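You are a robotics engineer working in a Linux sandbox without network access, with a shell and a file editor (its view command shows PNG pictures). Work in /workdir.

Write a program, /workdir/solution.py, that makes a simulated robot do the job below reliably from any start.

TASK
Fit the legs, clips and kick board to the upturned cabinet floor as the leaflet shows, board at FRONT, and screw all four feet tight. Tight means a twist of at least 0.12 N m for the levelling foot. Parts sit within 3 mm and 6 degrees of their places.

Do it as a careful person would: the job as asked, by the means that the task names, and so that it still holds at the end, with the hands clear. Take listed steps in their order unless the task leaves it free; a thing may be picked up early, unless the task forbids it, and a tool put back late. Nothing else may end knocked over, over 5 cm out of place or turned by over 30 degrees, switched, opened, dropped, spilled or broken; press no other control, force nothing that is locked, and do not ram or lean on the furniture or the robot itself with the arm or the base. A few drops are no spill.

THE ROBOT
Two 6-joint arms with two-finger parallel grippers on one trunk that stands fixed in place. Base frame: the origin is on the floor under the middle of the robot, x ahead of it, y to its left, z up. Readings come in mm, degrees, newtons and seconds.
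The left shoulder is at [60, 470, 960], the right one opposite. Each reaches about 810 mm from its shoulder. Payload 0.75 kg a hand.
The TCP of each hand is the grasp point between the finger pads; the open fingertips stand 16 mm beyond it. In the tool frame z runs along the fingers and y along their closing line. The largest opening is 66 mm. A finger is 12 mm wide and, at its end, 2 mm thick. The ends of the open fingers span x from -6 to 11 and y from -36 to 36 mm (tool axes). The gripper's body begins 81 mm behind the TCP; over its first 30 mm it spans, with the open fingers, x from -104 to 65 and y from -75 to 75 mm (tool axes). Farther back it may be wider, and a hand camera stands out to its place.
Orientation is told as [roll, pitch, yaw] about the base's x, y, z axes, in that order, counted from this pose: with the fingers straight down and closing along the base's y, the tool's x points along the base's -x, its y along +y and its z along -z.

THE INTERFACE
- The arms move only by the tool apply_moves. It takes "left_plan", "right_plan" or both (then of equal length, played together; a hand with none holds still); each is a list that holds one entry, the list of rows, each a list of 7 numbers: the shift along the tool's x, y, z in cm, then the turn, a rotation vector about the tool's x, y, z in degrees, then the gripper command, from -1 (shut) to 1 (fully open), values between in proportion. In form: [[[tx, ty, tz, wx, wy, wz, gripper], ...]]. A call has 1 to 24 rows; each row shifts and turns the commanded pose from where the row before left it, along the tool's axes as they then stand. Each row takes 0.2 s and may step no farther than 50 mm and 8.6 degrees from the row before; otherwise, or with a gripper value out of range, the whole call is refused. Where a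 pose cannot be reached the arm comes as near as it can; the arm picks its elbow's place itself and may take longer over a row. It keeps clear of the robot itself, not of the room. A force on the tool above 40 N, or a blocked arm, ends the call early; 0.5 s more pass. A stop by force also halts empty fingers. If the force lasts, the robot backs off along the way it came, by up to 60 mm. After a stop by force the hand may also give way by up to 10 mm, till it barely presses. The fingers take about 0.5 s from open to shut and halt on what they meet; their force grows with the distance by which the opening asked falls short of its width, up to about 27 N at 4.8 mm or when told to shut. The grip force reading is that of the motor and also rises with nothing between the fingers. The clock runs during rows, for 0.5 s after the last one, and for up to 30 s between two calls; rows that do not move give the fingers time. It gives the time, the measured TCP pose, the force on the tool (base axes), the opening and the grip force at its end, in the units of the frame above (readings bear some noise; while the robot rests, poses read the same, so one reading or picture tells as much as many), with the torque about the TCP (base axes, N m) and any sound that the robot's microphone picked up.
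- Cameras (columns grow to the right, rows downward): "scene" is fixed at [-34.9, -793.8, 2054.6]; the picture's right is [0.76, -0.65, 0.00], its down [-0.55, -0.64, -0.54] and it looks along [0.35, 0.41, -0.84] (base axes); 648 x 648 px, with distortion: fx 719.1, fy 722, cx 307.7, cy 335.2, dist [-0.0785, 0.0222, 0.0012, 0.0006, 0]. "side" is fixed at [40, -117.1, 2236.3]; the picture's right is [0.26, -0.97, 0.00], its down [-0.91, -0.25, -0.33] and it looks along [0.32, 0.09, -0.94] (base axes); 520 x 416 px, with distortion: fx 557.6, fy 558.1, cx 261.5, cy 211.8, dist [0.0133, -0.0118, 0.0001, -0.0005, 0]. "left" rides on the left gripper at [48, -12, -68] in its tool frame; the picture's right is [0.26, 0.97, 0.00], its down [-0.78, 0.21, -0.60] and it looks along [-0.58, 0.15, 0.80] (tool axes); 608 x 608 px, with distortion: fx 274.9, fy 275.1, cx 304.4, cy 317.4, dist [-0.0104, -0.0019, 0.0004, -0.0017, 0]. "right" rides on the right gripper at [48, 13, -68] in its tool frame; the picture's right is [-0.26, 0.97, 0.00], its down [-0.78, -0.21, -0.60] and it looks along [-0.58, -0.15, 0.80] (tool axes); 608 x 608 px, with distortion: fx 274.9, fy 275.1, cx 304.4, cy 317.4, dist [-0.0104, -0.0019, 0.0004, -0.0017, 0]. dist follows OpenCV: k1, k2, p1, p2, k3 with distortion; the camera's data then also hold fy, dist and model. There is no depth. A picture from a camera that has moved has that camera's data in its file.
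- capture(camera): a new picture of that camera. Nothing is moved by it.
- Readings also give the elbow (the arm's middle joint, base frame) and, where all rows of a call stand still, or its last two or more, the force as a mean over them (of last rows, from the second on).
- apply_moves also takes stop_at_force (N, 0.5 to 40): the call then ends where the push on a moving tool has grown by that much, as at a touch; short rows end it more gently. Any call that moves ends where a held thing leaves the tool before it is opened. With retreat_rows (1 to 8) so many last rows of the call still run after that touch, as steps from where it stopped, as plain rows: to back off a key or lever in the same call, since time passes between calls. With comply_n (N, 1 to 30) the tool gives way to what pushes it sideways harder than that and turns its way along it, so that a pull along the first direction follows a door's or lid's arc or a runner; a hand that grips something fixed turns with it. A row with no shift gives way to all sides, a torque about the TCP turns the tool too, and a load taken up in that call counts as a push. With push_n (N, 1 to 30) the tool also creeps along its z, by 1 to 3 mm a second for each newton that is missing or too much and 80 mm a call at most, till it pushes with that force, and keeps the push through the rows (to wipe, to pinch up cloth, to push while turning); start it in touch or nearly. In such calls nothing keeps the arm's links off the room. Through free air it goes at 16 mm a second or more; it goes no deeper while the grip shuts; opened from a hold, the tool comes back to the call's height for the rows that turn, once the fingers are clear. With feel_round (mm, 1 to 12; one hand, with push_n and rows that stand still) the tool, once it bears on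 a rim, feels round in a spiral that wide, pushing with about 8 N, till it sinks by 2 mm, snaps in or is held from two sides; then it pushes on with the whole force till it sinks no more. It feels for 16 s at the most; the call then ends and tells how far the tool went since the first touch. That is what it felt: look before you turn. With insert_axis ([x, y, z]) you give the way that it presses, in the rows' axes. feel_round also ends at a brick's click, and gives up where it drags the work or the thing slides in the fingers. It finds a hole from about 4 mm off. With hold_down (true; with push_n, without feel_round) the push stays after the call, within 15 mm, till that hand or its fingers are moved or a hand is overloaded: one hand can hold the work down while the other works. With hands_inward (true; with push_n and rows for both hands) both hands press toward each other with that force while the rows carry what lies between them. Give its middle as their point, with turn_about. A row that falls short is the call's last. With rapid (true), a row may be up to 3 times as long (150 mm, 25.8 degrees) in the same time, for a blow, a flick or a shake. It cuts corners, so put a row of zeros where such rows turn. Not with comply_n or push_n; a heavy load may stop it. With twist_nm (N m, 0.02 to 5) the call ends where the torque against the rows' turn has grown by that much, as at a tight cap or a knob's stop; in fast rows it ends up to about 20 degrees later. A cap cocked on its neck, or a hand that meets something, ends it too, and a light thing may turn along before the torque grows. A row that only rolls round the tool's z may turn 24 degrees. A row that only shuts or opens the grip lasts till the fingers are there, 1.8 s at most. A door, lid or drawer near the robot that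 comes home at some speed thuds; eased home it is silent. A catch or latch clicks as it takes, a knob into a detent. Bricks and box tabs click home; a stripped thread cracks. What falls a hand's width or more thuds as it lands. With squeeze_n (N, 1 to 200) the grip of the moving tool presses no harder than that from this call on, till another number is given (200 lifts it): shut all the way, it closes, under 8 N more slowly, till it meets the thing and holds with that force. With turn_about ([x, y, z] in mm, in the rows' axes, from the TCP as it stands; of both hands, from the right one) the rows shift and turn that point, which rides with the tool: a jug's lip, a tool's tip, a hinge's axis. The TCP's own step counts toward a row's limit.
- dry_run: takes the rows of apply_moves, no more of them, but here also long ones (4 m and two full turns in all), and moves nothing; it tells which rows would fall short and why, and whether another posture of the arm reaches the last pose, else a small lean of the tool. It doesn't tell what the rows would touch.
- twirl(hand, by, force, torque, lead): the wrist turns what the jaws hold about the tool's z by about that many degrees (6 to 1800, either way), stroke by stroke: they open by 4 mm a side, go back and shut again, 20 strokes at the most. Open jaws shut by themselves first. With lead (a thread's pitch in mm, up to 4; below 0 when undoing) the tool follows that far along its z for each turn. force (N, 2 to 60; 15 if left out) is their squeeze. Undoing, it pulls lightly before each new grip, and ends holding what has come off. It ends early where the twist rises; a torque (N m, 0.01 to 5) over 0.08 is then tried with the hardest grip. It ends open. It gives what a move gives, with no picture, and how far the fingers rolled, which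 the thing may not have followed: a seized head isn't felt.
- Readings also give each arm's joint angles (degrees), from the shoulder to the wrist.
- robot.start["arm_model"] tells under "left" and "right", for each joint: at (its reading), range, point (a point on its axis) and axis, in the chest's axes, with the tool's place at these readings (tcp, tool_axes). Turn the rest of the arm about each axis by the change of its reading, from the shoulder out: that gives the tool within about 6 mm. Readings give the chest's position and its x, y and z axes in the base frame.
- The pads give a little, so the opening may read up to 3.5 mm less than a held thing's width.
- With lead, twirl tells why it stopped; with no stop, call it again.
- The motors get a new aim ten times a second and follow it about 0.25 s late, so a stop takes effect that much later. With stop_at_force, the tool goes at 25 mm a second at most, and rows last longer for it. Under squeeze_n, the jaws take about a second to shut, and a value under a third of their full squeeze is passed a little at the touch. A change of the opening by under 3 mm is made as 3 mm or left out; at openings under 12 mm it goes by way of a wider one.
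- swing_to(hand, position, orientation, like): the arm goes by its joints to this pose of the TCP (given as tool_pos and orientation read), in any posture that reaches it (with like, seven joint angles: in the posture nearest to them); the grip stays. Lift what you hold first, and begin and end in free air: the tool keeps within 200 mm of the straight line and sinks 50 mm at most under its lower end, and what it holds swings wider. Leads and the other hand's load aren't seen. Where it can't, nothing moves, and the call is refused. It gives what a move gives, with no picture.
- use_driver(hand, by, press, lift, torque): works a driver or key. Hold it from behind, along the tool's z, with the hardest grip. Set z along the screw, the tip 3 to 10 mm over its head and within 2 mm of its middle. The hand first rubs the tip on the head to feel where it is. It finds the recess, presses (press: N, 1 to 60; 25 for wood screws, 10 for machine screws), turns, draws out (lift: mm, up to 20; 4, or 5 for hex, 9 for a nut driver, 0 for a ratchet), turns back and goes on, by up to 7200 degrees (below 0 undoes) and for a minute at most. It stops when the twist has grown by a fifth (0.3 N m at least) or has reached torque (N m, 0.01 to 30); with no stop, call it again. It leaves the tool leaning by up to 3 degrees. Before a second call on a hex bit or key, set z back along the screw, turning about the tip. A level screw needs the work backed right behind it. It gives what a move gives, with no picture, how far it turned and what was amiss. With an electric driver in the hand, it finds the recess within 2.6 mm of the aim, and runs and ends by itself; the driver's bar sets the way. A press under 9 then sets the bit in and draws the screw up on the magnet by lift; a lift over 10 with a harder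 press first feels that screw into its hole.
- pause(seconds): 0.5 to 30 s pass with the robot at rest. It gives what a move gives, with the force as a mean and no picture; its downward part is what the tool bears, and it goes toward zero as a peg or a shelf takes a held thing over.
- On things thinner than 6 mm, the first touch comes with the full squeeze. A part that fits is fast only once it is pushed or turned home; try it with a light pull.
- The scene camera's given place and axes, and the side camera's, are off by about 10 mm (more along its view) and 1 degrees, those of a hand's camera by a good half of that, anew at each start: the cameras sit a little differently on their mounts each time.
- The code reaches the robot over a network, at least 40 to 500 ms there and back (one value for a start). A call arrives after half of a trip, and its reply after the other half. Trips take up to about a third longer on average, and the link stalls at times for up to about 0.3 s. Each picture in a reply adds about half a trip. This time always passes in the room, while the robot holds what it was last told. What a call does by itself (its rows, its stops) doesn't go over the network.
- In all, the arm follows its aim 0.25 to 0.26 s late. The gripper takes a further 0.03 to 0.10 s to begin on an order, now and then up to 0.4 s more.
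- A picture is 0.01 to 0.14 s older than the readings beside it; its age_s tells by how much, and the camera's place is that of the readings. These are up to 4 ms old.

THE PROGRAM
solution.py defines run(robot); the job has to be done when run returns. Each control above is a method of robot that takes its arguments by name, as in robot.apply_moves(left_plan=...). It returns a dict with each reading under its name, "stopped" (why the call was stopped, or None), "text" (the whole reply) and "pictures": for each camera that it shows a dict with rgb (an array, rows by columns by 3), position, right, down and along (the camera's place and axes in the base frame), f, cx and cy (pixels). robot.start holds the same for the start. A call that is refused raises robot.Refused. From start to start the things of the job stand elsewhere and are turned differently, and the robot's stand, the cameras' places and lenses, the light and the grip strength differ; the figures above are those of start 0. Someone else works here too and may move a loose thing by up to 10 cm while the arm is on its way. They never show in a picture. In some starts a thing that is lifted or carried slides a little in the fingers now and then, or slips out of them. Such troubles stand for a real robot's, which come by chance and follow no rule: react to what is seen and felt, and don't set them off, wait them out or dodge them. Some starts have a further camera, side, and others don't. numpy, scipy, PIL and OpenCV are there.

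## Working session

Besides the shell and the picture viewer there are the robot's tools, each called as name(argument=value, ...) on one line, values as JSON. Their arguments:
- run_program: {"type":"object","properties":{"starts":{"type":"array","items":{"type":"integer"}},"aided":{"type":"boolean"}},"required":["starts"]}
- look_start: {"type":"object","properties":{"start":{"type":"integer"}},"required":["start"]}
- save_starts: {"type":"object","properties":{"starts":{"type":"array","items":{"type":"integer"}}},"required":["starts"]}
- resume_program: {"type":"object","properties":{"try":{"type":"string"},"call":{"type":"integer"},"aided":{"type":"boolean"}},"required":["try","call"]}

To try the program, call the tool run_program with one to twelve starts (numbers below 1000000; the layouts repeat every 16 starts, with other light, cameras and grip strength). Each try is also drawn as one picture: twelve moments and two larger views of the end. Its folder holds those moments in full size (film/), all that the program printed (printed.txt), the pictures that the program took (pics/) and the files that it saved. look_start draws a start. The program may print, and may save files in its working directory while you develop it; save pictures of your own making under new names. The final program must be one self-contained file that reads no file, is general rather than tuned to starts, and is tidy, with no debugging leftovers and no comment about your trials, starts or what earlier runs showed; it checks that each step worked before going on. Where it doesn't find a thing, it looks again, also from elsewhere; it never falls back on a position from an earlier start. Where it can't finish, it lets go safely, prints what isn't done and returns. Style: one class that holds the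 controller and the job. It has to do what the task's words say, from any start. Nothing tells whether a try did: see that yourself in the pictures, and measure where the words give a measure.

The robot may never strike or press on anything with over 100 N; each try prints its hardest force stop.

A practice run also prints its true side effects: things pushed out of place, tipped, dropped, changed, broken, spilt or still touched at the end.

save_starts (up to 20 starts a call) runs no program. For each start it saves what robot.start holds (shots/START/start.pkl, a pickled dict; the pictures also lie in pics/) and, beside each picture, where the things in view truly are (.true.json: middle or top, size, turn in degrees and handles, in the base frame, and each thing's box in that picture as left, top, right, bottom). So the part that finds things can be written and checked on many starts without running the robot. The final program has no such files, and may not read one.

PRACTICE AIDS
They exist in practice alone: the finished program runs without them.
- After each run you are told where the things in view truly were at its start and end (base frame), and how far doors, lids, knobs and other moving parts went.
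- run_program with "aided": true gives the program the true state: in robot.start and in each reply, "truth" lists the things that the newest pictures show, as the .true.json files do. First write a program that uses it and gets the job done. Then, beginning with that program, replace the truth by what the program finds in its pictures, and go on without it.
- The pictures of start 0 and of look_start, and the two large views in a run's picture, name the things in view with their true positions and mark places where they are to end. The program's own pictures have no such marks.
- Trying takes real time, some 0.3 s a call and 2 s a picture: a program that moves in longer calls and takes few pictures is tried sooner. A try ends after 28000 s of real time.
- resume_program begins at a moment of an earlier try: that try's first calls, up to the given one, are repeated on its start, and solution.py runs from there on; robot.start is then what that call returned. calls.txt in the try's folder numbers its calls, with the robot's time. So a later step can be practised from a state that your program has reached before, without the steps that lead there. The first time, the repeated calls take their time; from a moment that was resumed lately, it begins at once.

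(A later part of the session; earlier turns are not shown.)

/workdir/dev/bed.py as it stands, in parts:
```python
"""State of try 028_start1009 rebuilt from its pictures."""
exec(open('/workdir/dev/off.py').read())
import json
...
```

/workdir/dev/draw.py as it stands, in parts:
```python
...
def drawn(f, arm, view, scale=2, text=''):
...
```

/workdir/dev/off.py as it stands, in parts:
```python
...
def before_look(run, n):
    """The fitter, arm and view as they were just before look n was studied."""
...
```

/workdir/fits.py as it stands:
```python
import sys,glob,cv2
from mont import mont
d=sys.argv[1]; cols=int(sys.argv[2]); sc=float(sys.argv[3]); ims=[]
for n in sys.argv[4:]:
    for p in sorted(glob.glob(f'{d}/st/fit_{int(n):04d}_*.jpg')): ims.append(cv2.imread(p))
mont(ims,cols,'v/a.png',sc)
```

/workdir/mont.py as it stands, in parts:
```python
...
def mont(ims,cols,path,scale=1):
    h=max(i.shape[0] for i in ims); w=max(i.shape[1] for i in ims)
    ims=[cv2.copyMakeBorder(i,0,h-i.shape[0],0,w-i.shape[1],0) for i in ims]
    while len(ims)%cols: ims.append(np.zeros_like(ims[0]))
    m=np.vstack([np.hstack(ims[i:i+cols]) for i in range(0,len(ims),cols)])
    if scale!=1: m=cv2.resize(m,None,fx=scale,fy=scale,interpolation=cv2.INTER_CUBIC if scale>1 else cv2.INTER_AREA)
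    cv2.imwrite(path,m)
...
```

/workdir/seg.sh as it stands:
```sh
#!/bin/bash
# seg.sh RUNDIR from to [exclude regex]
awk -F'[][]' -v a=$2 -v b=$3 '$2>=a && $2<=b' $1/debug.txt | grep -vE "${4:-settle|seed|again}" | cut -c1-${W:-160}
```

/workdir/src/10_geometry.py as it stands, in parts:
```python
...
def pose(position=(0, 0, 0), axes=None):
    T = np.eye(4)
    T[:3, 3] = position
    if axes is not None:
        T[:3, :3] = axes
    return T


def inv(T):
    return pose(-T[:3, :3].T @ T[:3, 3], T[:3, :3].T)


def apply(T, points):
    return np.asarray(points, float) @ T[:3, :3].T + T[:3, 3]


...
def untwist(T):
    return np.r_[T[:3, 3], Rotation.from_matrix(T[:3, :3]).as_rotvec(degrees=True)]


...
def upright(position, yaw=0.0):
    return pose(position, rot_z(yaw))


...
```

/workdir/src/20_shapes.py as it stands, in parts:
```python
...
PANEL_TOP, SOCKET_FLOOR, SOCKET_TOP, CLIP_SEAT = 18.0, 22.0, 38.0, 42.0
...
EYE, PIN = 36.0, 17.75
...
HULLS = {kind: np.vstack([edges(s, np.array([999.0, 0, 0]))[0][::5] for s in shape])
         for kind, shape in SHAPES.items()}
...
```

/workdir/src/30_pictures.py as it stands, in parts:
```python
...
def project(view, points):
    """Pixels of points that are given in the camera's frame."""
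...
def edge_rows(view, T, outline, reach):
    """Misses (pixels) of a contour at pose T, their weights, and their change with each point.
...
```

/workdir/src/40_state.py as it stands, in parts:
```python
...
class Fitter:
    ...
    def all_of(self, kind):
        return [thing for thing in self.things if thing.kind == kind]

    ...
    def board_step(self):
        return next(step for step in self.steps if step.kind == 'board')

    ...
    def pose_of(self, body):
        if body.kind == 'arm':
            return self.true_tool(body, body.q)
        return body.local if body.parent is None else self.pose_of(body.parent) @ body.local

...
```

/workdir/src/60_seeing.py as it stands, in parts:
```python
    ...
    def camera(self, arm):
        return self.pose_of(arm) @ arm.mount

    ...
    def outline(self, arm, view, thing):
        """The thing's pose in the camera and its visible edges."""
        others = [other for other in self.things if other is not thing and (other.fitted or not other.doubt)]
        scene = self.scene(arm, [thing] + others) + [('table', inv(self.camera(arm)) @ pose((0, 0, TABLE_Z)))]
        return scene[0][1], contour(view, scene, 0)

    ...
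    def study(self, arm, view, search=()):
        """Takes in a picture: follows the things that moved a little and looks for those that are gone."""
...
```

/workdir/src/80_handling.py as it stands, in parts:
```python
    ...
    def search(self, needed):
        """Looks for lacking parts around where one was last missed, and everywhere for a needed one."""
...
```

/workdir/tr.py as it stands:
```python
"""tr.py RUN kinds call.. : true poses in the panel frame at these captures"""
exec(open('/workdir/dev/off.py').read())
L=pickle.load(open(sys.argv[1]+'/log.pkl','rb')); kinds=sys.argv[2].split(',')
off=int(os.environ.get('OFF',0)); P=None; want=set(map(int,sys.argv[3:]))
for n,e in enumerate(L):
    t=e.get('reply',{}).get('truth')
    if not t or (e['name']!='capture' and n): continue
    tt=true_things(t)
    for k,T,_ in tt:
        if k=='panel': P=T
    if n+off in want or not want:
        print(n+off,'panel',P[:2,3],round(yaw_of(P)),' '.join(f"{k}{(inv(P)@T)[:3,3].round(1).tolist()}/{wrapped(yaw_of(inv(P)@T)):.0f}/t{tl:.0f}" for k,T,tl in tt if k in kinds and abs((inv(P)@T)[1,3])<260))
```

```bash
cd /workdir && cat dev/draw.py; cat > dev/bt.py <<'EOF'
"""bt.py RUN n... : board drawn at the pose that the clips' eyes give"""
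exec(open('/workdir/dev/off.py').read())
run=sys.argv[1]; ims=[]; S=2.6
for a in sys.argv[2:]:
    if '/' in a: run=a; continue
    f,arm,view=before_look(run,int(a)); b=f.all_of('board')[0]
    print(a,'prior',untwist(inv(f.board_step.place)@inv(f.pose_of(f.panel))@f.pose_of(b)),np.sqrt(np.diag(f.covariance[b.slots,b.slots])))
    f.study(arm,view,view.search)
    b=f.all_of('board')[0]
    print(a,'post',untwist(inv(f.board_step.place)@inv(f.pose_of(f.panel))@f.pose_of(b)),b.share,b.points)
    eyes=np.array([apply(s.thing.local,(-EYE,0,0)) for s in f.steps if s.kind=='clip'])
    mid=eyes.mean(0); d=eyes[1]-eyes[0]; yaw=-np.degrees(np.arctan2(d[0],d[1]))
    b.local=upright((mid[0],mid[1],PANEL_TOP),yaw)@pose((-PIN,0,0))
    T,o=f.outline(arm,view,b); r=edge_rows(view,T,o,2.5)
    print('  eyes',untwist(inv(f.board_step.place)@b.local),r.fits.mean(),len(r.fits))
    pts=project(view,apply(T,HULLS['board'])); c=project(view,apply(inv(f.camera(arm))@f.pose_of(f.panel),(-95,115*arm.outward,60)))
    h=95; x,y=(np.clip(c,h,608-h)-h).astype(int)
    full=drawn(f,arm,view,S); raw=cv2.resize(view.image[...,::-1].astype(np.uint8),None,fx=S,fy=S,interpolation=cv2.INTER_CUBIC)
    for im in (raw,full):
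        im=im[int(y*S):int((y+2*h)*S),int(x*S):int((x+2*h)*S)].copy(); cv2.putText(im,f'{a}',(5,20),0,0.6,(0,255,255),2); ims.append(im)
mont(ims,4,'v/a.png',1)
EOF
python3 dev/bt.py runs/033_start1006 362 365 471 474 1032 1035
```

```text
NAMES = {'cabinet floor panel': 'panel', 'cabinet leg': 'leg', 'kick board clip': 'clip', 'oak kick board': 'board', 'levelling foot': 'foot', 'board rest': 'rest'}
TRUE_MIDDLE = dict(panel=(0, 0, 19), leg=(0, 0, 43), clip=(-11.75, 0, 7), board=(7.75, 0, 46), foot=(0, 0, 18), rest=(0, 0, 13))
def true_things(truth):
    out = []
    for t in truth:
        k = NAMES.get(t['name'])
        if k: out.append((k, upright(t['centre'], t['yaw'] + 90) @ pose(-np.array(TRUE_MIDDLE[k])), t.get('tilt', 0)))
    return out
def drawn(f, arm, view, scale=2, text=''):
    im = (255 * (view.image[..., ::-1] / 255.) ** 0.7).astype(np.uint8)
    im = cv2.resize(im, None, fx=scale, fy=scale, interpolation=cv2.INTER_CUBIC)
    scene = f.scene(arm) + [('table', inv(f.camera(arm)) @ pose((0, 0, TABLE_Z)))]
    P = lambda p: tuple(np.round(((p + 0.5) * scale - 0.5) * 8).astype(int).tolist())
    for i in range(len(f.things)):
        o = contour(view, scene, i)
        if len(o.points) < 3: continue
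        r = edge_rows(view, scene[i][1], o, 2); px = project(view, r.points)
        for p, ok in zip(px, r.fits):
            cv2.circle(im, P(p), 6, (0, 255, 0) if ok else (0, 0, 255), -1, cv2.LINE_AA, 3)
    cv2.putText(im, text, (5, 22), 0, 0.7, (0, 255, 255), 2)
    return im

def lean_of(T):
    return np.degrees(np.arccos(np.clip(T[2, 2], -1, 1)))
362 prior [-0.67 -1.17 -0.28  0.01  0.07  0.08] [2.2  2.03 1.44 2.05 2.26 1.6 ]
362 post [-4.6   6.57 -0.37 -1.14  2.65  0.23] 0.5269709543568465 241
  eyes [-0.09 -0.33  0.    0.    0.    0.09] 0.7355371900826446 242
365 prior [-4.6   6.57 -0.37 -1.14  2.65  0.23] [0.39 0.66 0.71 0.32 0.27 0.17]
365 post [-4.46  5.79  0.36 -1.03  2.64  0.29] 0.6994219653179191 173
  eyes [-0.21 -0.93  0.    0.    0.    0.17] 0.8055555555555556 180
471 prior [-0.44 -3.35 -0.54 -0.24  0.25 -0.11] [2.14 1.96 1.45 2.05 2.21 1.6 ]
471 post [-2.63  2.4   0.96 -1.37  1.47 -0.26] 0.5799086757990868 219
  eyes [ 0.02 -2.02  0.    0.    0.   -0.02] 0.5120772946859904 207
474 prior [-2.63  2.4   0.96 -1.37  1.47 -0.26] [0.36 0.58 0.62 0.29 0.25 0.17]
474 post [-0.91 -1.1   1.18  0.24  0.58  0.04] 0.7863247863247863 117
  eyes [-0.05 -2.57  0.    0.    0.    0.01] 0.7295081967213115 122
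1032 prior [-0.77  0.4  -0.29  0.42 -0.34 -0.02] [2.29 2.28 1.32 2.26 2.3  1.63]
1032 post [-4.72  8.25 -1.37 -0.85  2.52  0.01] 0.5738396624472574 237
  eyes [-0.28 -0.69  0.    0.    0.   -0.13] 0.6344086021505376 186
1035 prior [-4.72  8.25 -1.37 -0.85  2.52  0.01] [0.36 0.61 0.6  0.28 0.25 0.17]
1035 post [-4.84  7.26 -0.52 -0.84  2.68  0.06] 0.5242718446601942 103
  eyes [-0.32 -1.09  0.    0.    0.   -0.1 ] 0.7647058823529411 119
```

View /workdir/v/a.png

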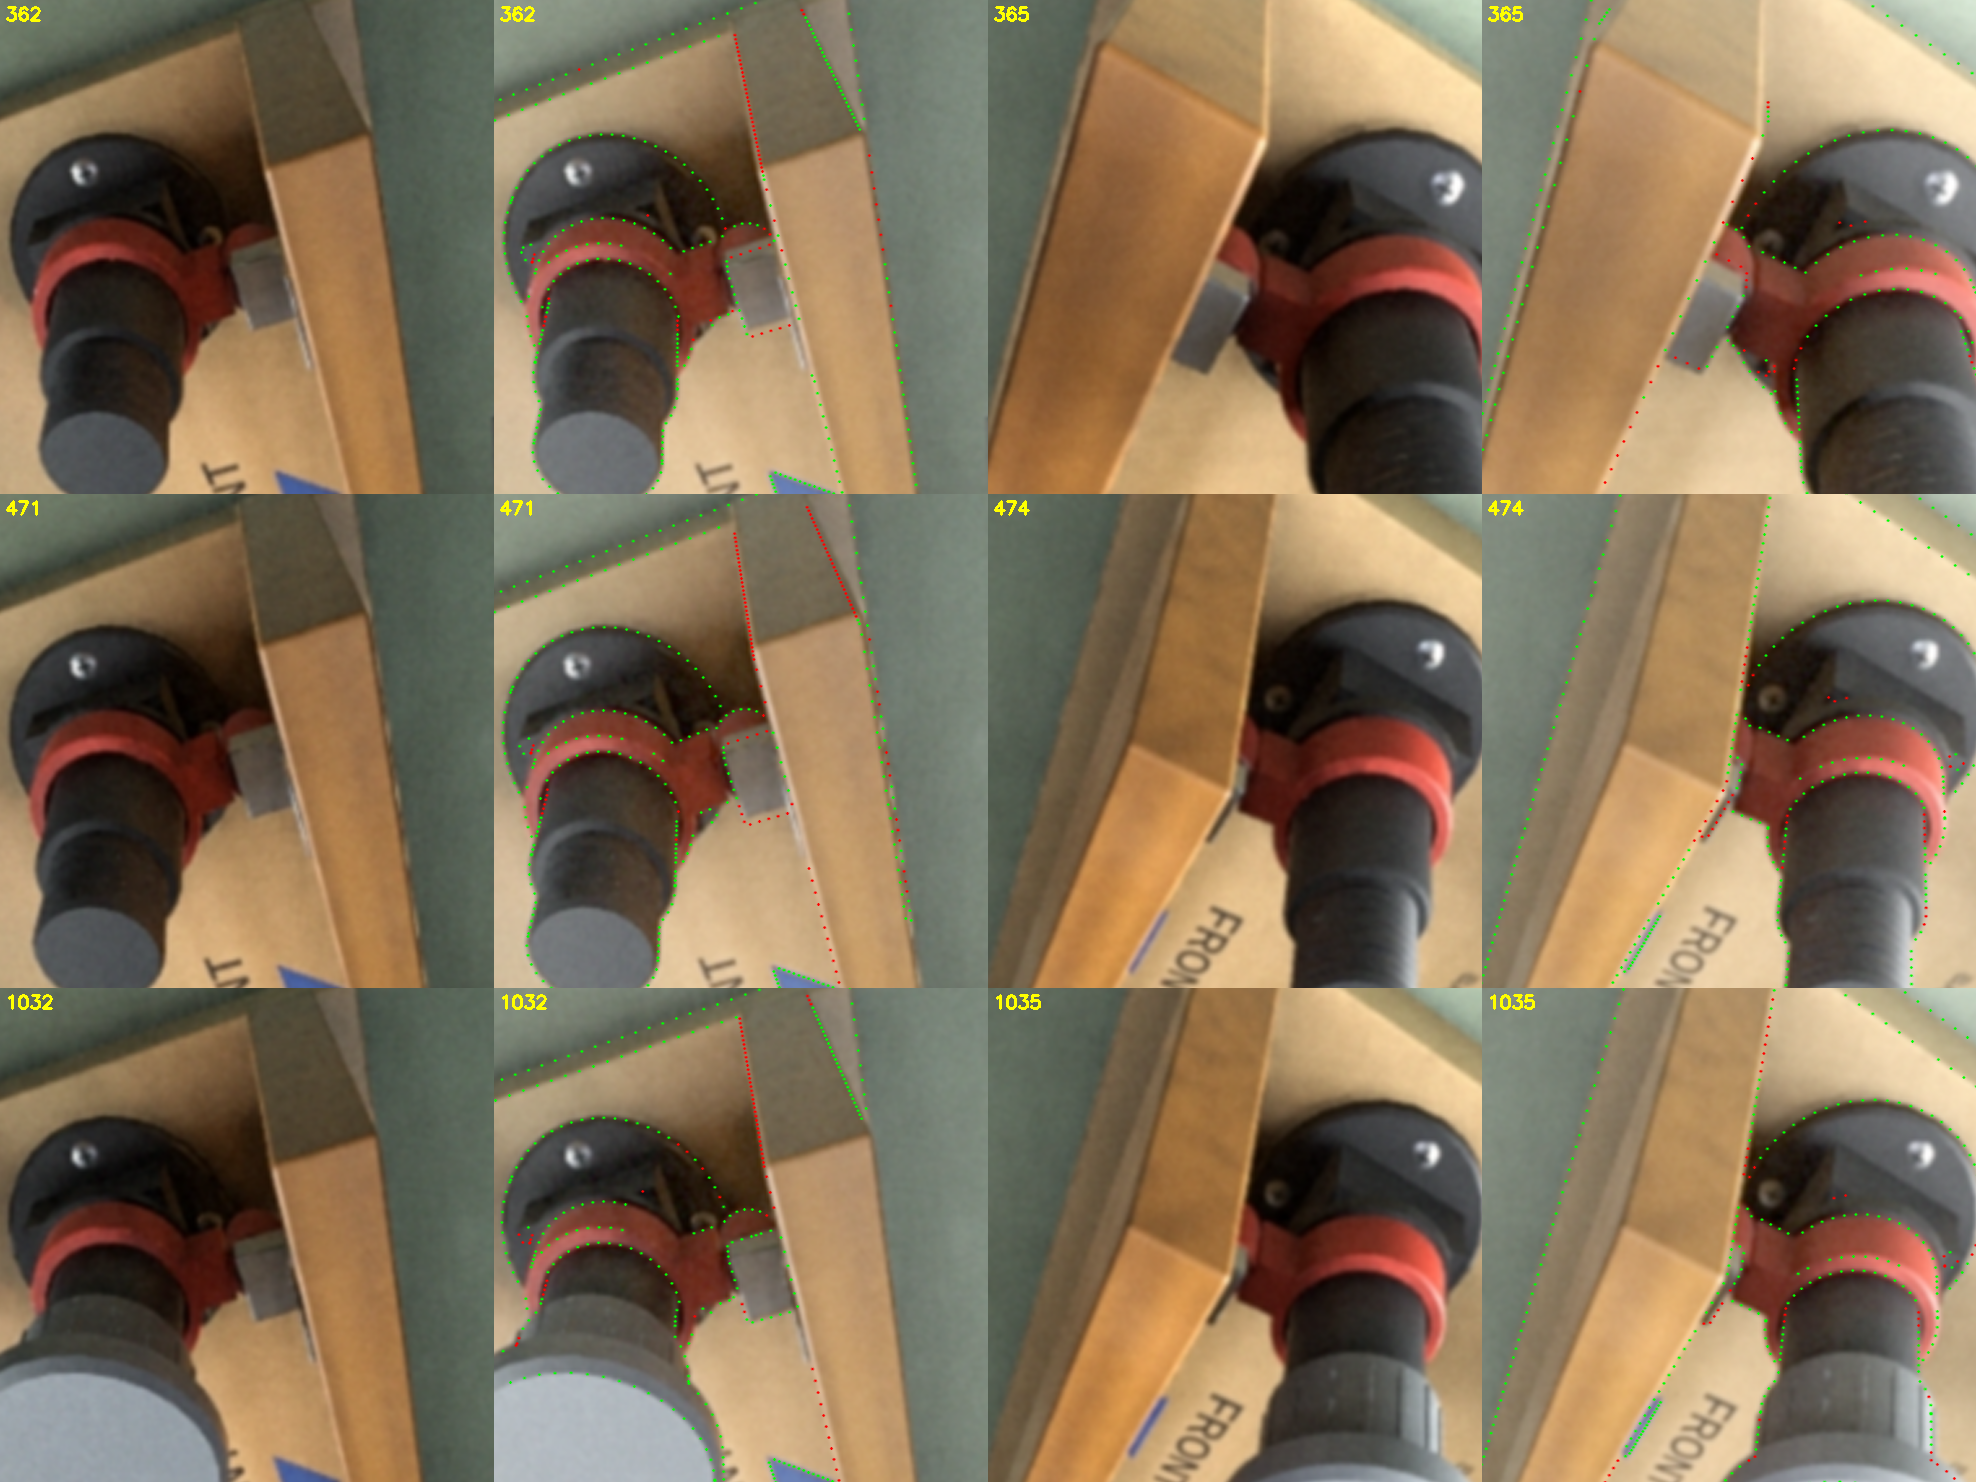

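```bash
cd /workdir && python3 tr.py runs/033_start1004 leg 2>&1 | awk '($1>=85 && $1<=165)' | sed -E 's/leg\[-[0-9]{3}[^t]*t0//g' | cut -c1-200; W=170 ./seg.sh runs/033_start1004 88 116 "seed|again"
```

```text
87 panel [536. -12.] -6 leg[89.6, 103.9, 22.0]/90/t0 leg[-7.1, -209.9, 0.0]/3/t0
93 panel [536. -12.] -6 leg[89.6, 103.9, 22.0]/90/t0 leg[-7.1, -209.9, 0.0]/3/t0
95 panel [536. -12.] -6 leg[89.6, 103.9, 22.0]/90/t0 leg[86.6, -106.5, 117.0]/-1/t0 leg[-7.1, -209.9, 0.0]/3/t0
97 panel [536. -12.] -6 leg[89.6, 103.9, 22.0]/90/t0 leg[86.6, -106.5, 57.0]/0/t1 leg[-7.1, -209.9, 0.0]/3/t0
99 panel [536. -12.] -6 leg[89.6, 103.9, 22.0]/90/t0 leg[85.6, -106.6, 43.0]/0/t1 leg[-7.1, -209.9, 0.0]/3/t0
106 panel [537. -12.] -6 leg[88.5, 104.8, 22.0]/90/t0 leg[86.5, -105.5, 45.0]/3/t1 leg[-8.1, -210.0, 0.0]/3/t0
115 panel [537. -12.] -6 leg[88.5, 104.8, 22.0]/90/t0 leg[86.5, -105.5, 47.0]/10/t1 leg[-8.1, -210.0, 0.0]/3/t0
122 panel [537. -12.] -6 leg[88.5, 104.8, 22.0]/90/t0 leg[86.7, -107.5, 44.0]/-4/t3 leg[-8.1, -210.0, 0.0]/3/t0
133 panel [537. -12.] -6 leg[88.5, 104.8, 22.0]/90/t0 leg[89.3, -103.2, 46.0]/4/t3 leg[-8.1, -210.0, 0.0]/3/t0
139 panel [537. -12.] -6 leg[88.5, 104.8, 22.0]/90/t0 leg[85.3, -103.7, 45.0]/4/t3 leg[-8.1, -210.0, 0.0]/3/t0
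148 panel [537. -12.] -6 leg[88.5, 104.8, 22.0]/90/t0 leg[88.3, -103.3, 46.0]/4/t1 leg[-8.1, -210.0, 0.0]/3/t0
154 panel [484.  -3.] 23 leg[77.4, 110.6, 28.0]/91/t12 leg[81.2, -102.9, 51.0]/1/t5 leg[-63.6, -208.7, -34.0]/-26/t0
159 panel [489.  -2.] 24 leg[88.5, 102.9, 25.0]/89/t1 leg[-72.2, -206.5, -4.0]/-27/t0
162 panel [489.  -2.] 24 leg[88.5, 102.9, 25.0]/89/t1 leg[30.4, -98.9, 116.0]/-29/t8 leg[-72.2, -206.5, -4.0]/-27/t0
164 panel [489.  -2.] 24 leg[88.5, 102.9, 25.0]/89/t1 leg[33.1, -100.1, 35.0]/-31/t9 leg[-72.2, -206.5, -4.0]/-27/t0
[88]    settle [1.14 0.83 0.23] [0. 0. 0. 0. 0. 0.]
[89]    settle [ 1.7  -2.25  0.39] [-0.03 -0.57 -0.41 -0.11 -0.01  0.04]
[90]    settle [ 1.   -0.15  0.2 ] [ 0.61 -0.01  0.71  0.01 -0.15 -0.03]
[91]    width 30.1 32.8
[93]   look 93 right 1.4s pa0:1.00/110 le6H:0.82/100 le8:1.00/42
[93]        in hand [  29.47   -0.23   37.96   26.26 -142.73   -8.77]
[93]    like 0.6
[93] CHECKPOINT held_rear_right_leg call 93 time 226.2
[95]   look 95 right 1.9s pa0:0.95/221 le6H:0.75/97 le7:1.00/24 fo9:0.75/36 fo10:0.77/87 fo12:0.84/37
[95]        in hand [  29.46   -0.26   37.87   26.52 -142.63   -8.9 ]
[97]   look 97 right 2.0s pa0:0.96/184 le6H:0.74/85 fo9:0.79/39 fo10:0.69/99
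[97]        in hand [  29.5    -0.25   37.81   26.65 -142.48   -8.92]
[99]   look 99 right 2.9s pa0:0.91/160 le6H:0.82/80 fo9:0.61/38 fo10:0.76/99
[99]        in hand [  29.58   -0.23   37.72   26.71 -142.25   -8.92]
[99]    settle [2.09 0.05 0.43] [0. 0. 0. 0. 0. 0.]
[100]    settle [ 1.78 -2.18  0.16] [0. 0. 0. 0. 0. 0.]
[101]    settle [ 0.54 -0.34  0.21] [ 0.81  0.38  1.09  0.04 -0.03  0.06]
[102]    pressed [1.14 4.89 0.25] [-2.9, -0.5, 11.3]
[103]    pressed [1.32 4.76 0.79] [-3.5, -3.3, 15.7]
[106]   look 106 right 2.2s pa0:0.94/163 le6H:0.77/83 fo9:0.75/36 fo10:0.79/103
[106]        in hand [  30.53    0.     36.86   26.32 -141.     -8.72]
[106]    settle [0.91 2.6  1.08] [ 0.81  0.38  1.09  0.04 -0.03  0.06]
[107]    settle [ 1.07 -1.38  0.14] [ 0.81  0.38  1.09  0.04 -0.03  0.06]
[108]    settle [ 0.99 -0.37  0.27] [ 1.21  0.03  1.78 -0.   -0.06  0.02]
[109]    settle [1.26 0.47 0.19] [ 1.68 -0.13  1.97  0.05 -0.16  0.09]
[110]    settle [0.44 0.18 0.16] [ 1.08  0.08  1.73  0.07 -0.12  0.  ]
[111]    pressed [0.09 4.79 0.41] [-1.9, 0.4, 10.2]
[112]    pressed [0.53 4.48 0.82] [-2.1, -1.0, 15.1]
[115]   look 115 right 2.0s pa0:0.97/156 le6H:0.82/85 fo9:0.76/29 fo10:0.70/101
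[115]        in hand [  31.2     0.08   36.31   25.85 -139.93   -8.64]
[115]    settle [0.65 4.73 0.61] [ 1.08  0.08  1.73  0.07 -0.12  0.  ]
[116]    settle [1.41 0.66 0.21] [ 1.08  0.08  1.73  0.07 -0.12  0.  ]
```

```bash
cd /workdir && python3 fits.py runs/033_start1004 3 0.65 108 115 122 133 148 154; sed -n '148,156p' runs/033_start1004/calls.txt | cut -c1-200
```

```text
148 337.2 s capture
149 341.5 s apply_moves
150 343.6 s apply_moves
151 345.6 s apply_moves
152 348.3 s apply_moves
153 352.1 s apply_moves
154 352.3 s capture
155 370.2 s apply_moves
156 374.5 s apply_moves
```

View /workdir/v/a.png

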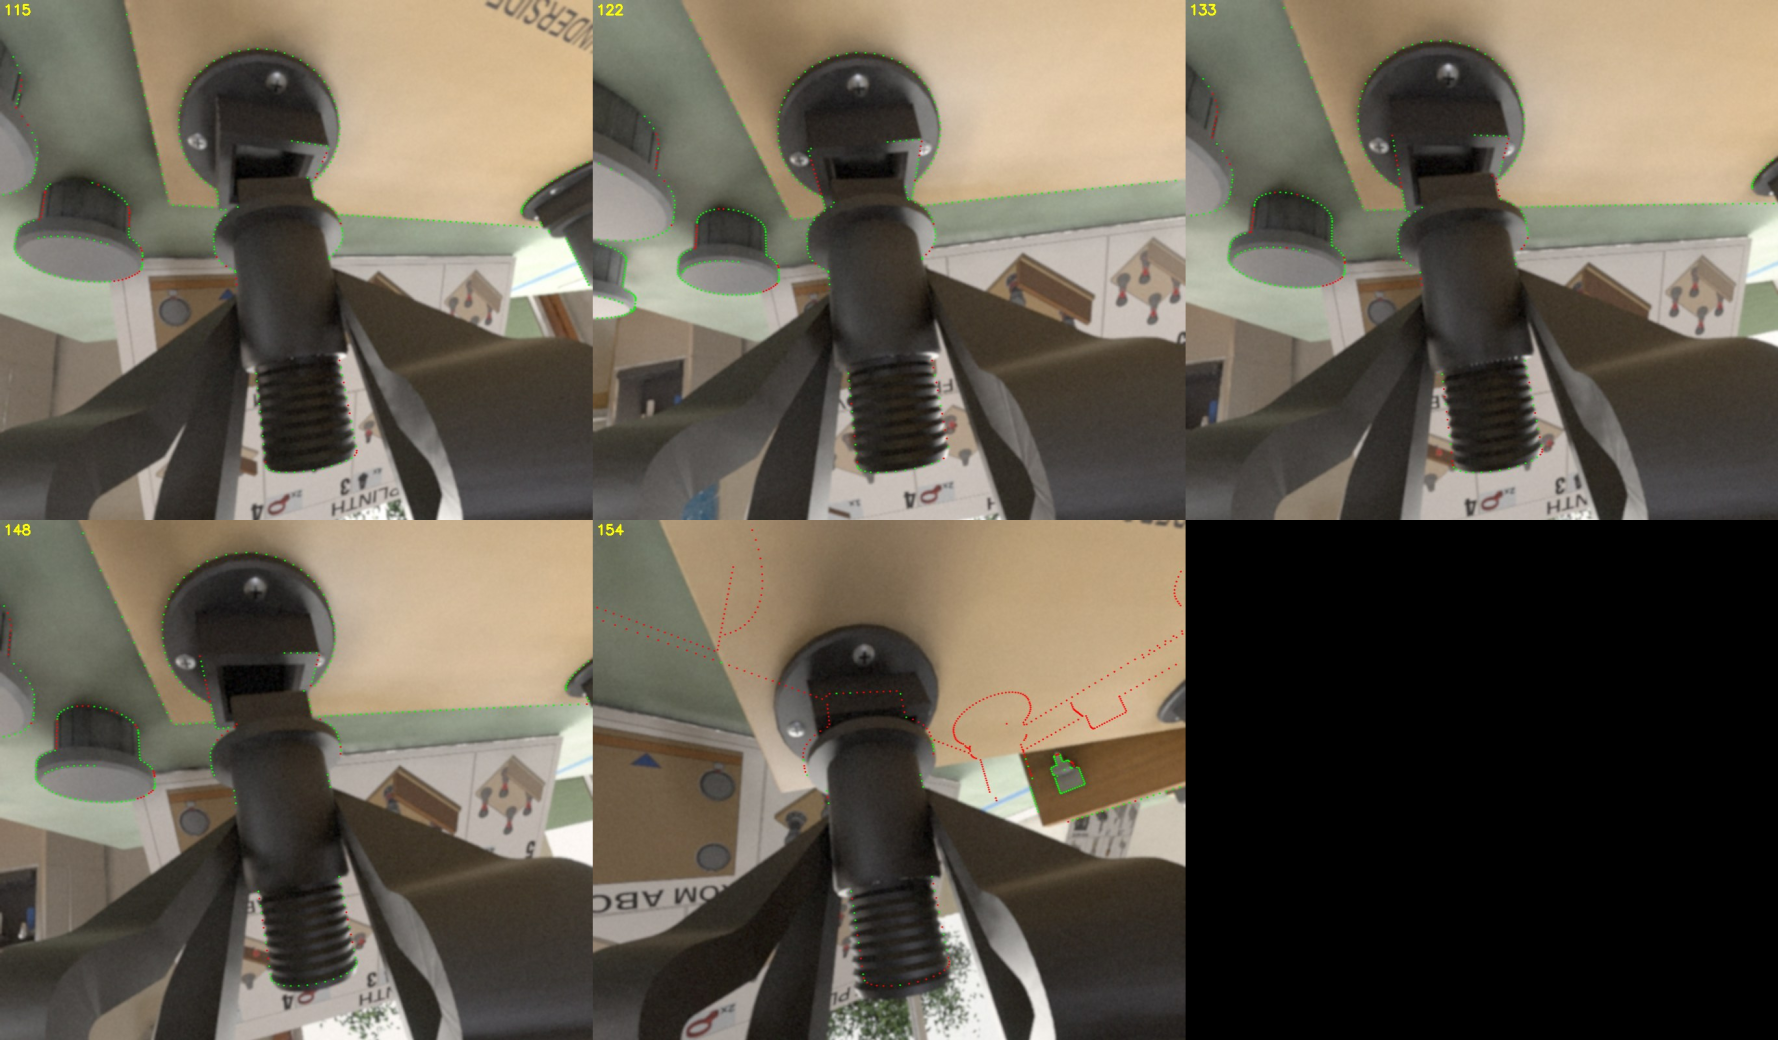

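```bash
cd /workdir && cat > dev/s8.py <<'EOF'
import re,sys,glob,numpy as np,collections
C=collections.Counter()
for run in sorted(glob.glob('/workdir/runs/02[03457]_start*')+glob.glob('/workdir/runs/03[3-9]_start*')):
    try: lines=open(run+'/debug.txt').read().split('\n')
    except FileNotFoundError: continue
    cur=None
    for l in lines:
        m=re.search(r'CHECKPOINT held_(\w+)_leg',l)
        if m: cur=[m[1],[],l.split()[0]]; continue
        if cur:
            if '  look' in l: cur[1].append('|')
            m=re.search(r'pressed \[ *(\S+) +(\S+) +(\S+) *\]',l)
            if m: cur[1].append(f'{float(m[2]):.1f}')
            if 'CHECKPOINT' in l or 'SETBACK' in l:
                s=re.sub(r'(\| )+','| ',' '.join(cur[1])); n=s.count('|')
                C[cur[0],n]+=1
                if n>1 or 'SETBACK' in l: print(run[-13:],cur[2],cur[0],s,l[l.index(' '):][:40] if 'SETBACK' in l else '')
                cur=None
print(sorted(C.items()))
EOF
python3 dev/s8.py | awk 'gsub(/\|/,"|")>2 || /SETBACK/ || /\[\(/' | cut -c1-250
```

```text
s/020_start47 [82] rear_right | 7.6 7.4 | 7.6 7.3 | 7.7 7.6 | 7.8 7.7 | 7.8 7.7 | 10.4 10.1 | 9.3 9.2 | 10.4 10.2  SETBACK a leg does not go in
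s/023_start62 [105] front_left | 6.8 5.0 | 4.0 3.9 11.5 -5.8 | 
s/024_start68 [111] front_left | 6.5 5.0 | 4.1 3.9 11.2 10.7  SETBACK a leg does not come down
s/025_start66 [63] rear_left | |  SETBACK the hand is held up
s/025_start73 [66] rear_right |  SETBACK the panel is not where it was
s/025_start76 [84] rear_right |  SETBACK the panel is not where it was
s/025_start76 [107] rear_right | 5.9 5.3 | 4.5 4.1 | 6.1 5.9 | -1.0 -0.8 | 
s/025_start80 [100] front_left |  SETBACK the panel is not where it was
s/025_start82 [143] front_right |  SETBACK the panel is not where it was
s/025_start84 [60] rear_left | 5.3 4.8 | 4.8 4.2 | 4.5 -7.9 -0.3 | 
s/025_start84 [108] rear_right |  SETBACK the panel is not where it was
s/025_start84 [192] front_right |  SETBACK the panel is not where it was
/027_start109 [59] rear_left | 5.9 5.0 | 8.4 7.9 | 7.3 4.6 | 5.9 4.9 | 5.2 3.6 10.4 -3.4 | 
/027_start111 [89] rear_right | 4.4 4.3 | 3.3 11.2 -1.8 | 
/027_start115 [117] front_left | 6.3 4.9 | 6.6 4.6 | 2.6 0.4 | 
033_start1004 [93] rear_right | 4.9 4.8 | 4.8 4.5 | 7.7 7.5 | 5.6 4.4 | 6.8 4.6 | 4.3 4.4 | 3.9 11.3 10.8  SETBACK a leg does not come down
033_start1004 [180] rear_right | |  SETBACK the panel is not where it was
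033_start1004 [245] front_left | 6.2 6.2 | -2.7 -2.6 | 
033_start1005 [57] rear_left | 7.5 5.4 | 8.4 7.9 | 6.5 4.3 | 11.8 11.5 | 8.1 7.5 | 6.1 4.6 | 5.8 4.6 | 8.2 8.0  SETBACK a leg does not go in
033_start1006 [108] rear_right | 5.6 5.3 | 5.5 5.2 | 7.2 7.1 | 4.3 -7.2 0.1 | 
033_start1011 [125] front_left | 5.5 5.2 | 6.9 4.7 | 0.0 -0.1 | 
033_start1014 [110] front_left | 4.8 4.1 | 3.0 -1.8 | 
033_start1025 [38] rear_left | 4.9 4.3 | 4.7 4.5 | 4.8 4.6 | 7.7 7.0 | 7.1 6.0 | -1.9 0.1 | 
[(('front_left', 1), 1), (('front_left', 2), 63), (('front_left', 3), 3), (('front_left', 4), 2), (('front_right', 1), 2), (('front_right', 2), 67), (('rear_left', 2), 66), (('rear_left', 4), 1), (('rear_left', 6), 1), (('rear_left', 7), 1), (('rear_
```

```bash
cd /workdir && nproc; free -g | head -2; cat par.sh; sed -n 95,168p src/10_geometry.py; cat src/32_seeds.py | sed -n 60,95p
```

```text
2
               total        used        free      shared  buff/cache   available
Mem:               3           0           3           0           0           3
#!/bin/bash
export OMP_NUM_THREADS=1 OPENBLAS_NUM_THREADS=1
s=$1; shift; a=(); b=(); i=0; for x in "$@"; do if (( i++ % 2 )); then b+=($x); else a+=($x); fi; done
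python3 $s "${a[@]}" > /tmp/a.txt 2>&1 & python3 $s "${b[@]}" > /tmp/b.txt 2>&1; wait; cat /tmp/a.txt /tmp/b.txt
    return A @ twist(step * share)


def facing(position, target):
    """A pose whose z points at the target."""
    z = unit(target - position)
    x = unit(np.cross((0.01, 1, 0), z))
    return pose(position, np.c_[x, np.cross(z, x), z])


FINGERS_DOWN = np.diag([-1.0, 1.0, -1.0])


def hand_pose(position, heading, tilt):
    """Fingers that point down, tilted forward toward the heading, and close on a level line."""
    return pose(position, rot_z(heading) @ rot_y(-tilt) @ FINGERS_DOWN)


# ---------------------------------------------------------------- arm kinematics
# Joints: base, shoulder, elbow, forearm roll, wrist pitch, wrist roll.

UPPER_ARM, ELBOW_OFFSET, FOREARM, HAND = 305.85, 11.227, 300.0, 199.7
REACH = 602.0

# The range that is used of each joint, and over how many degrees the cost of nearing its ends falls off.
JOINT_LOW = np.array([-120, -60, 30, -125, 6, -168])
JOINT_HIGH = np.array([120, 68, 165, 125, 120, 168])
JOINT_EASE = np.array([5, 2.5, 10, 5, 5, 5])

# The joints are soft: degrees by which they sag and stick (in part for each metre of lever on
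# which the hand's weight acts), and the N m that a degree of lead gives.
SAG = np.array([0, -2.9, -0.7, 0, -2.0, 0])
FRICTION = np.array([0.1, 0.35, 0.25, 0.14, 0.14, 0.14])
FRICTION_BY_LOAD = np.array([0, 1.85, 0, 0, 0, 0])
STIFFNESS = np.array([2.7, 2.7, 2.7, 1.0, 1.0, 1.0])


def links(shoulder, q):
    """The tool's pose, and a point and the axis of each joint."""
    upper = rot_z(q[0]) @ rot_y(q[1])
    fore = upper @ rot_y(q[2])
    rolled = fore @ rot_z(q[3])
    tool = rolled @ rot_y(q[4]) @ rot_z(q[5])
    elbow = shoulder + UPPER_ARM * (upper @ rot_y(ELBOW_OFFSET))[:, 2]
    wrist = elbow + FOREARM * fore[:, 2]
    points = np.array([shoulder, shoulder, elbow, wrist, wrist, wrist])
    axes = np.array([(0, 0, 1), upper[:, 1], upper[:, 1], fore[:, 2], rolled[:, 1], tool[:, 2]])
    return pose(wrist + HAND * tool[:, 2], tool), points, axes


def forward(shoulder, q):
    return links(shoulder, q)[0]


def inverse(shoulder, T, limit=605.0):
    """Joint angles for tool poses; beyond the limit the wrist is drawn toward the shoulder."""
    x, y, z = (T[..., :3, 3] - HAND * T[..., :3, 2] - shoulder).T
    span = np.clip(np.sqrt(x * x + y * y + z * z), 50, limit)
    bend = np.arccos((span ** 2 - UPPER_ARM ** 2 - FOREARM ** 2) / (2 * UPPER_ARM * FOREARM))
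    lean = (np.arctan2(np.hypot(x, y), z)
            - np.arctan2(FOREARM * np.sin(bend), UPPER_ARM + FOREARM * np.cos(bend)))
    base, offset = np.arctan2(y, x), np.radians(ELBOW_OFFSET)
    M = Rotation.from_euler('zy', -np.transpose([base, lean + bend])).as_matrix() @ T[..., :3, :3]
    return np.degrees([base, lean - offset, bend + offset, np.arctan2(M[..., 1, 2], M[..., 0, 2]),
                       np.arccos(M[..., 2, 2].clip(-1, 1)), np.arctan2(M[..., 2, 1], -M[..., 2, 0])]).T


def levers(shoulder, q, behind=0.0):
    """Torque on each joint (N m) of 1 N that pulls down at a point behind the TCP."""
    T, points, axes = links(shoulder, q)
    at = T[:3, 3] - behind * T[:3, 2]
    return (np.cross(at - points, (0, 0, -1)) * axes).sum(1) / 1000


    tone = np.dstack([(red + green + blue) / 3, green - (red + blue) / 2, red - blue])
    patch = np.stack([on_grid(view, camera, tone[..., k].copy(), TABLE_Z, np.nan)[INNER].ravel() for k in range(3)], 1)
    patch = patch[(np.abs(patch[:, 2]) < 0.3) & (patch[:, 1] > 0.02)]
    table = np.median(patch[patch[:, 1] >= np.median(patch[:, 1])], 0) if len(patch) else (4.87, 0.11, 0)
    return {material: (1 / (1 + (((tone - table - middle) / spread) ** 2).sum(2) ** 3)).astype(np.float32)
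            for material, (middle, spread) in TONES.items()}


def covered(view, scene):
    """The pixels at which the scene's things stand."""
    rows, columns = view.hidden.shape
    pixels = np.moveaxis(np.mgrid[2:rows:4, 2:columns:4][::-1], 0, -1).astype(float)
    index = cast(scene, rays_of(view, pixels.reshape(-1, 2)))[2].reshape(pixels.shape[:2])
    return cv2.resize((index >= 0).astype(np.uint8), (columns, rows), interpolation=cv2.INTER_NEAREST) > 0


def seeds(view, camera, likeness, kind, floor, stance):
    """The poses at which the colours look most like such a thing in this stance; floor holds the
    grid's heights."""
    yaws, groups = PROBES[kind]
    if not stands(stance):
        yaws = [0] if on_end(stance) else range(0, 360, 15)
        groups = [(material, weight, 3 * np.round(apply(stance, points) / 3)) for material, weight, points in groups]
    layers = {(material, z): on_grid(view, camera, likeness[material], floor + z, UNSEEN)
              for material, _, points in groups for z in np.unique(points[:, 2])}
    best, turn = np.zeros(floor.shape, np.float32), np.zeros(floor.shape)
    for yaw in yaws:
        score = sum(np.float32(weight / len(points)) * sum(
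            np.roll(layers[material, z], (-round(x / CELL), -round(y / CELL)), (0, 1))
            for x, y, z in points @ rot_z(yaw).T) for material, weight, points in groups)
        best, turn = np.maximum(best, score), np.where(score > best, yaw, turn)
    peaks = np.argwhere((best == cv2.dilate(best, np.ones((15, 15)))) & (best > 0.42))
    return [upright((*GRID[i, j], floor[i, j]), turn[i, j]) @ stance
            for i, j in sorted(peaks, key=lambda peak: -best[tuple(peak)])]
```

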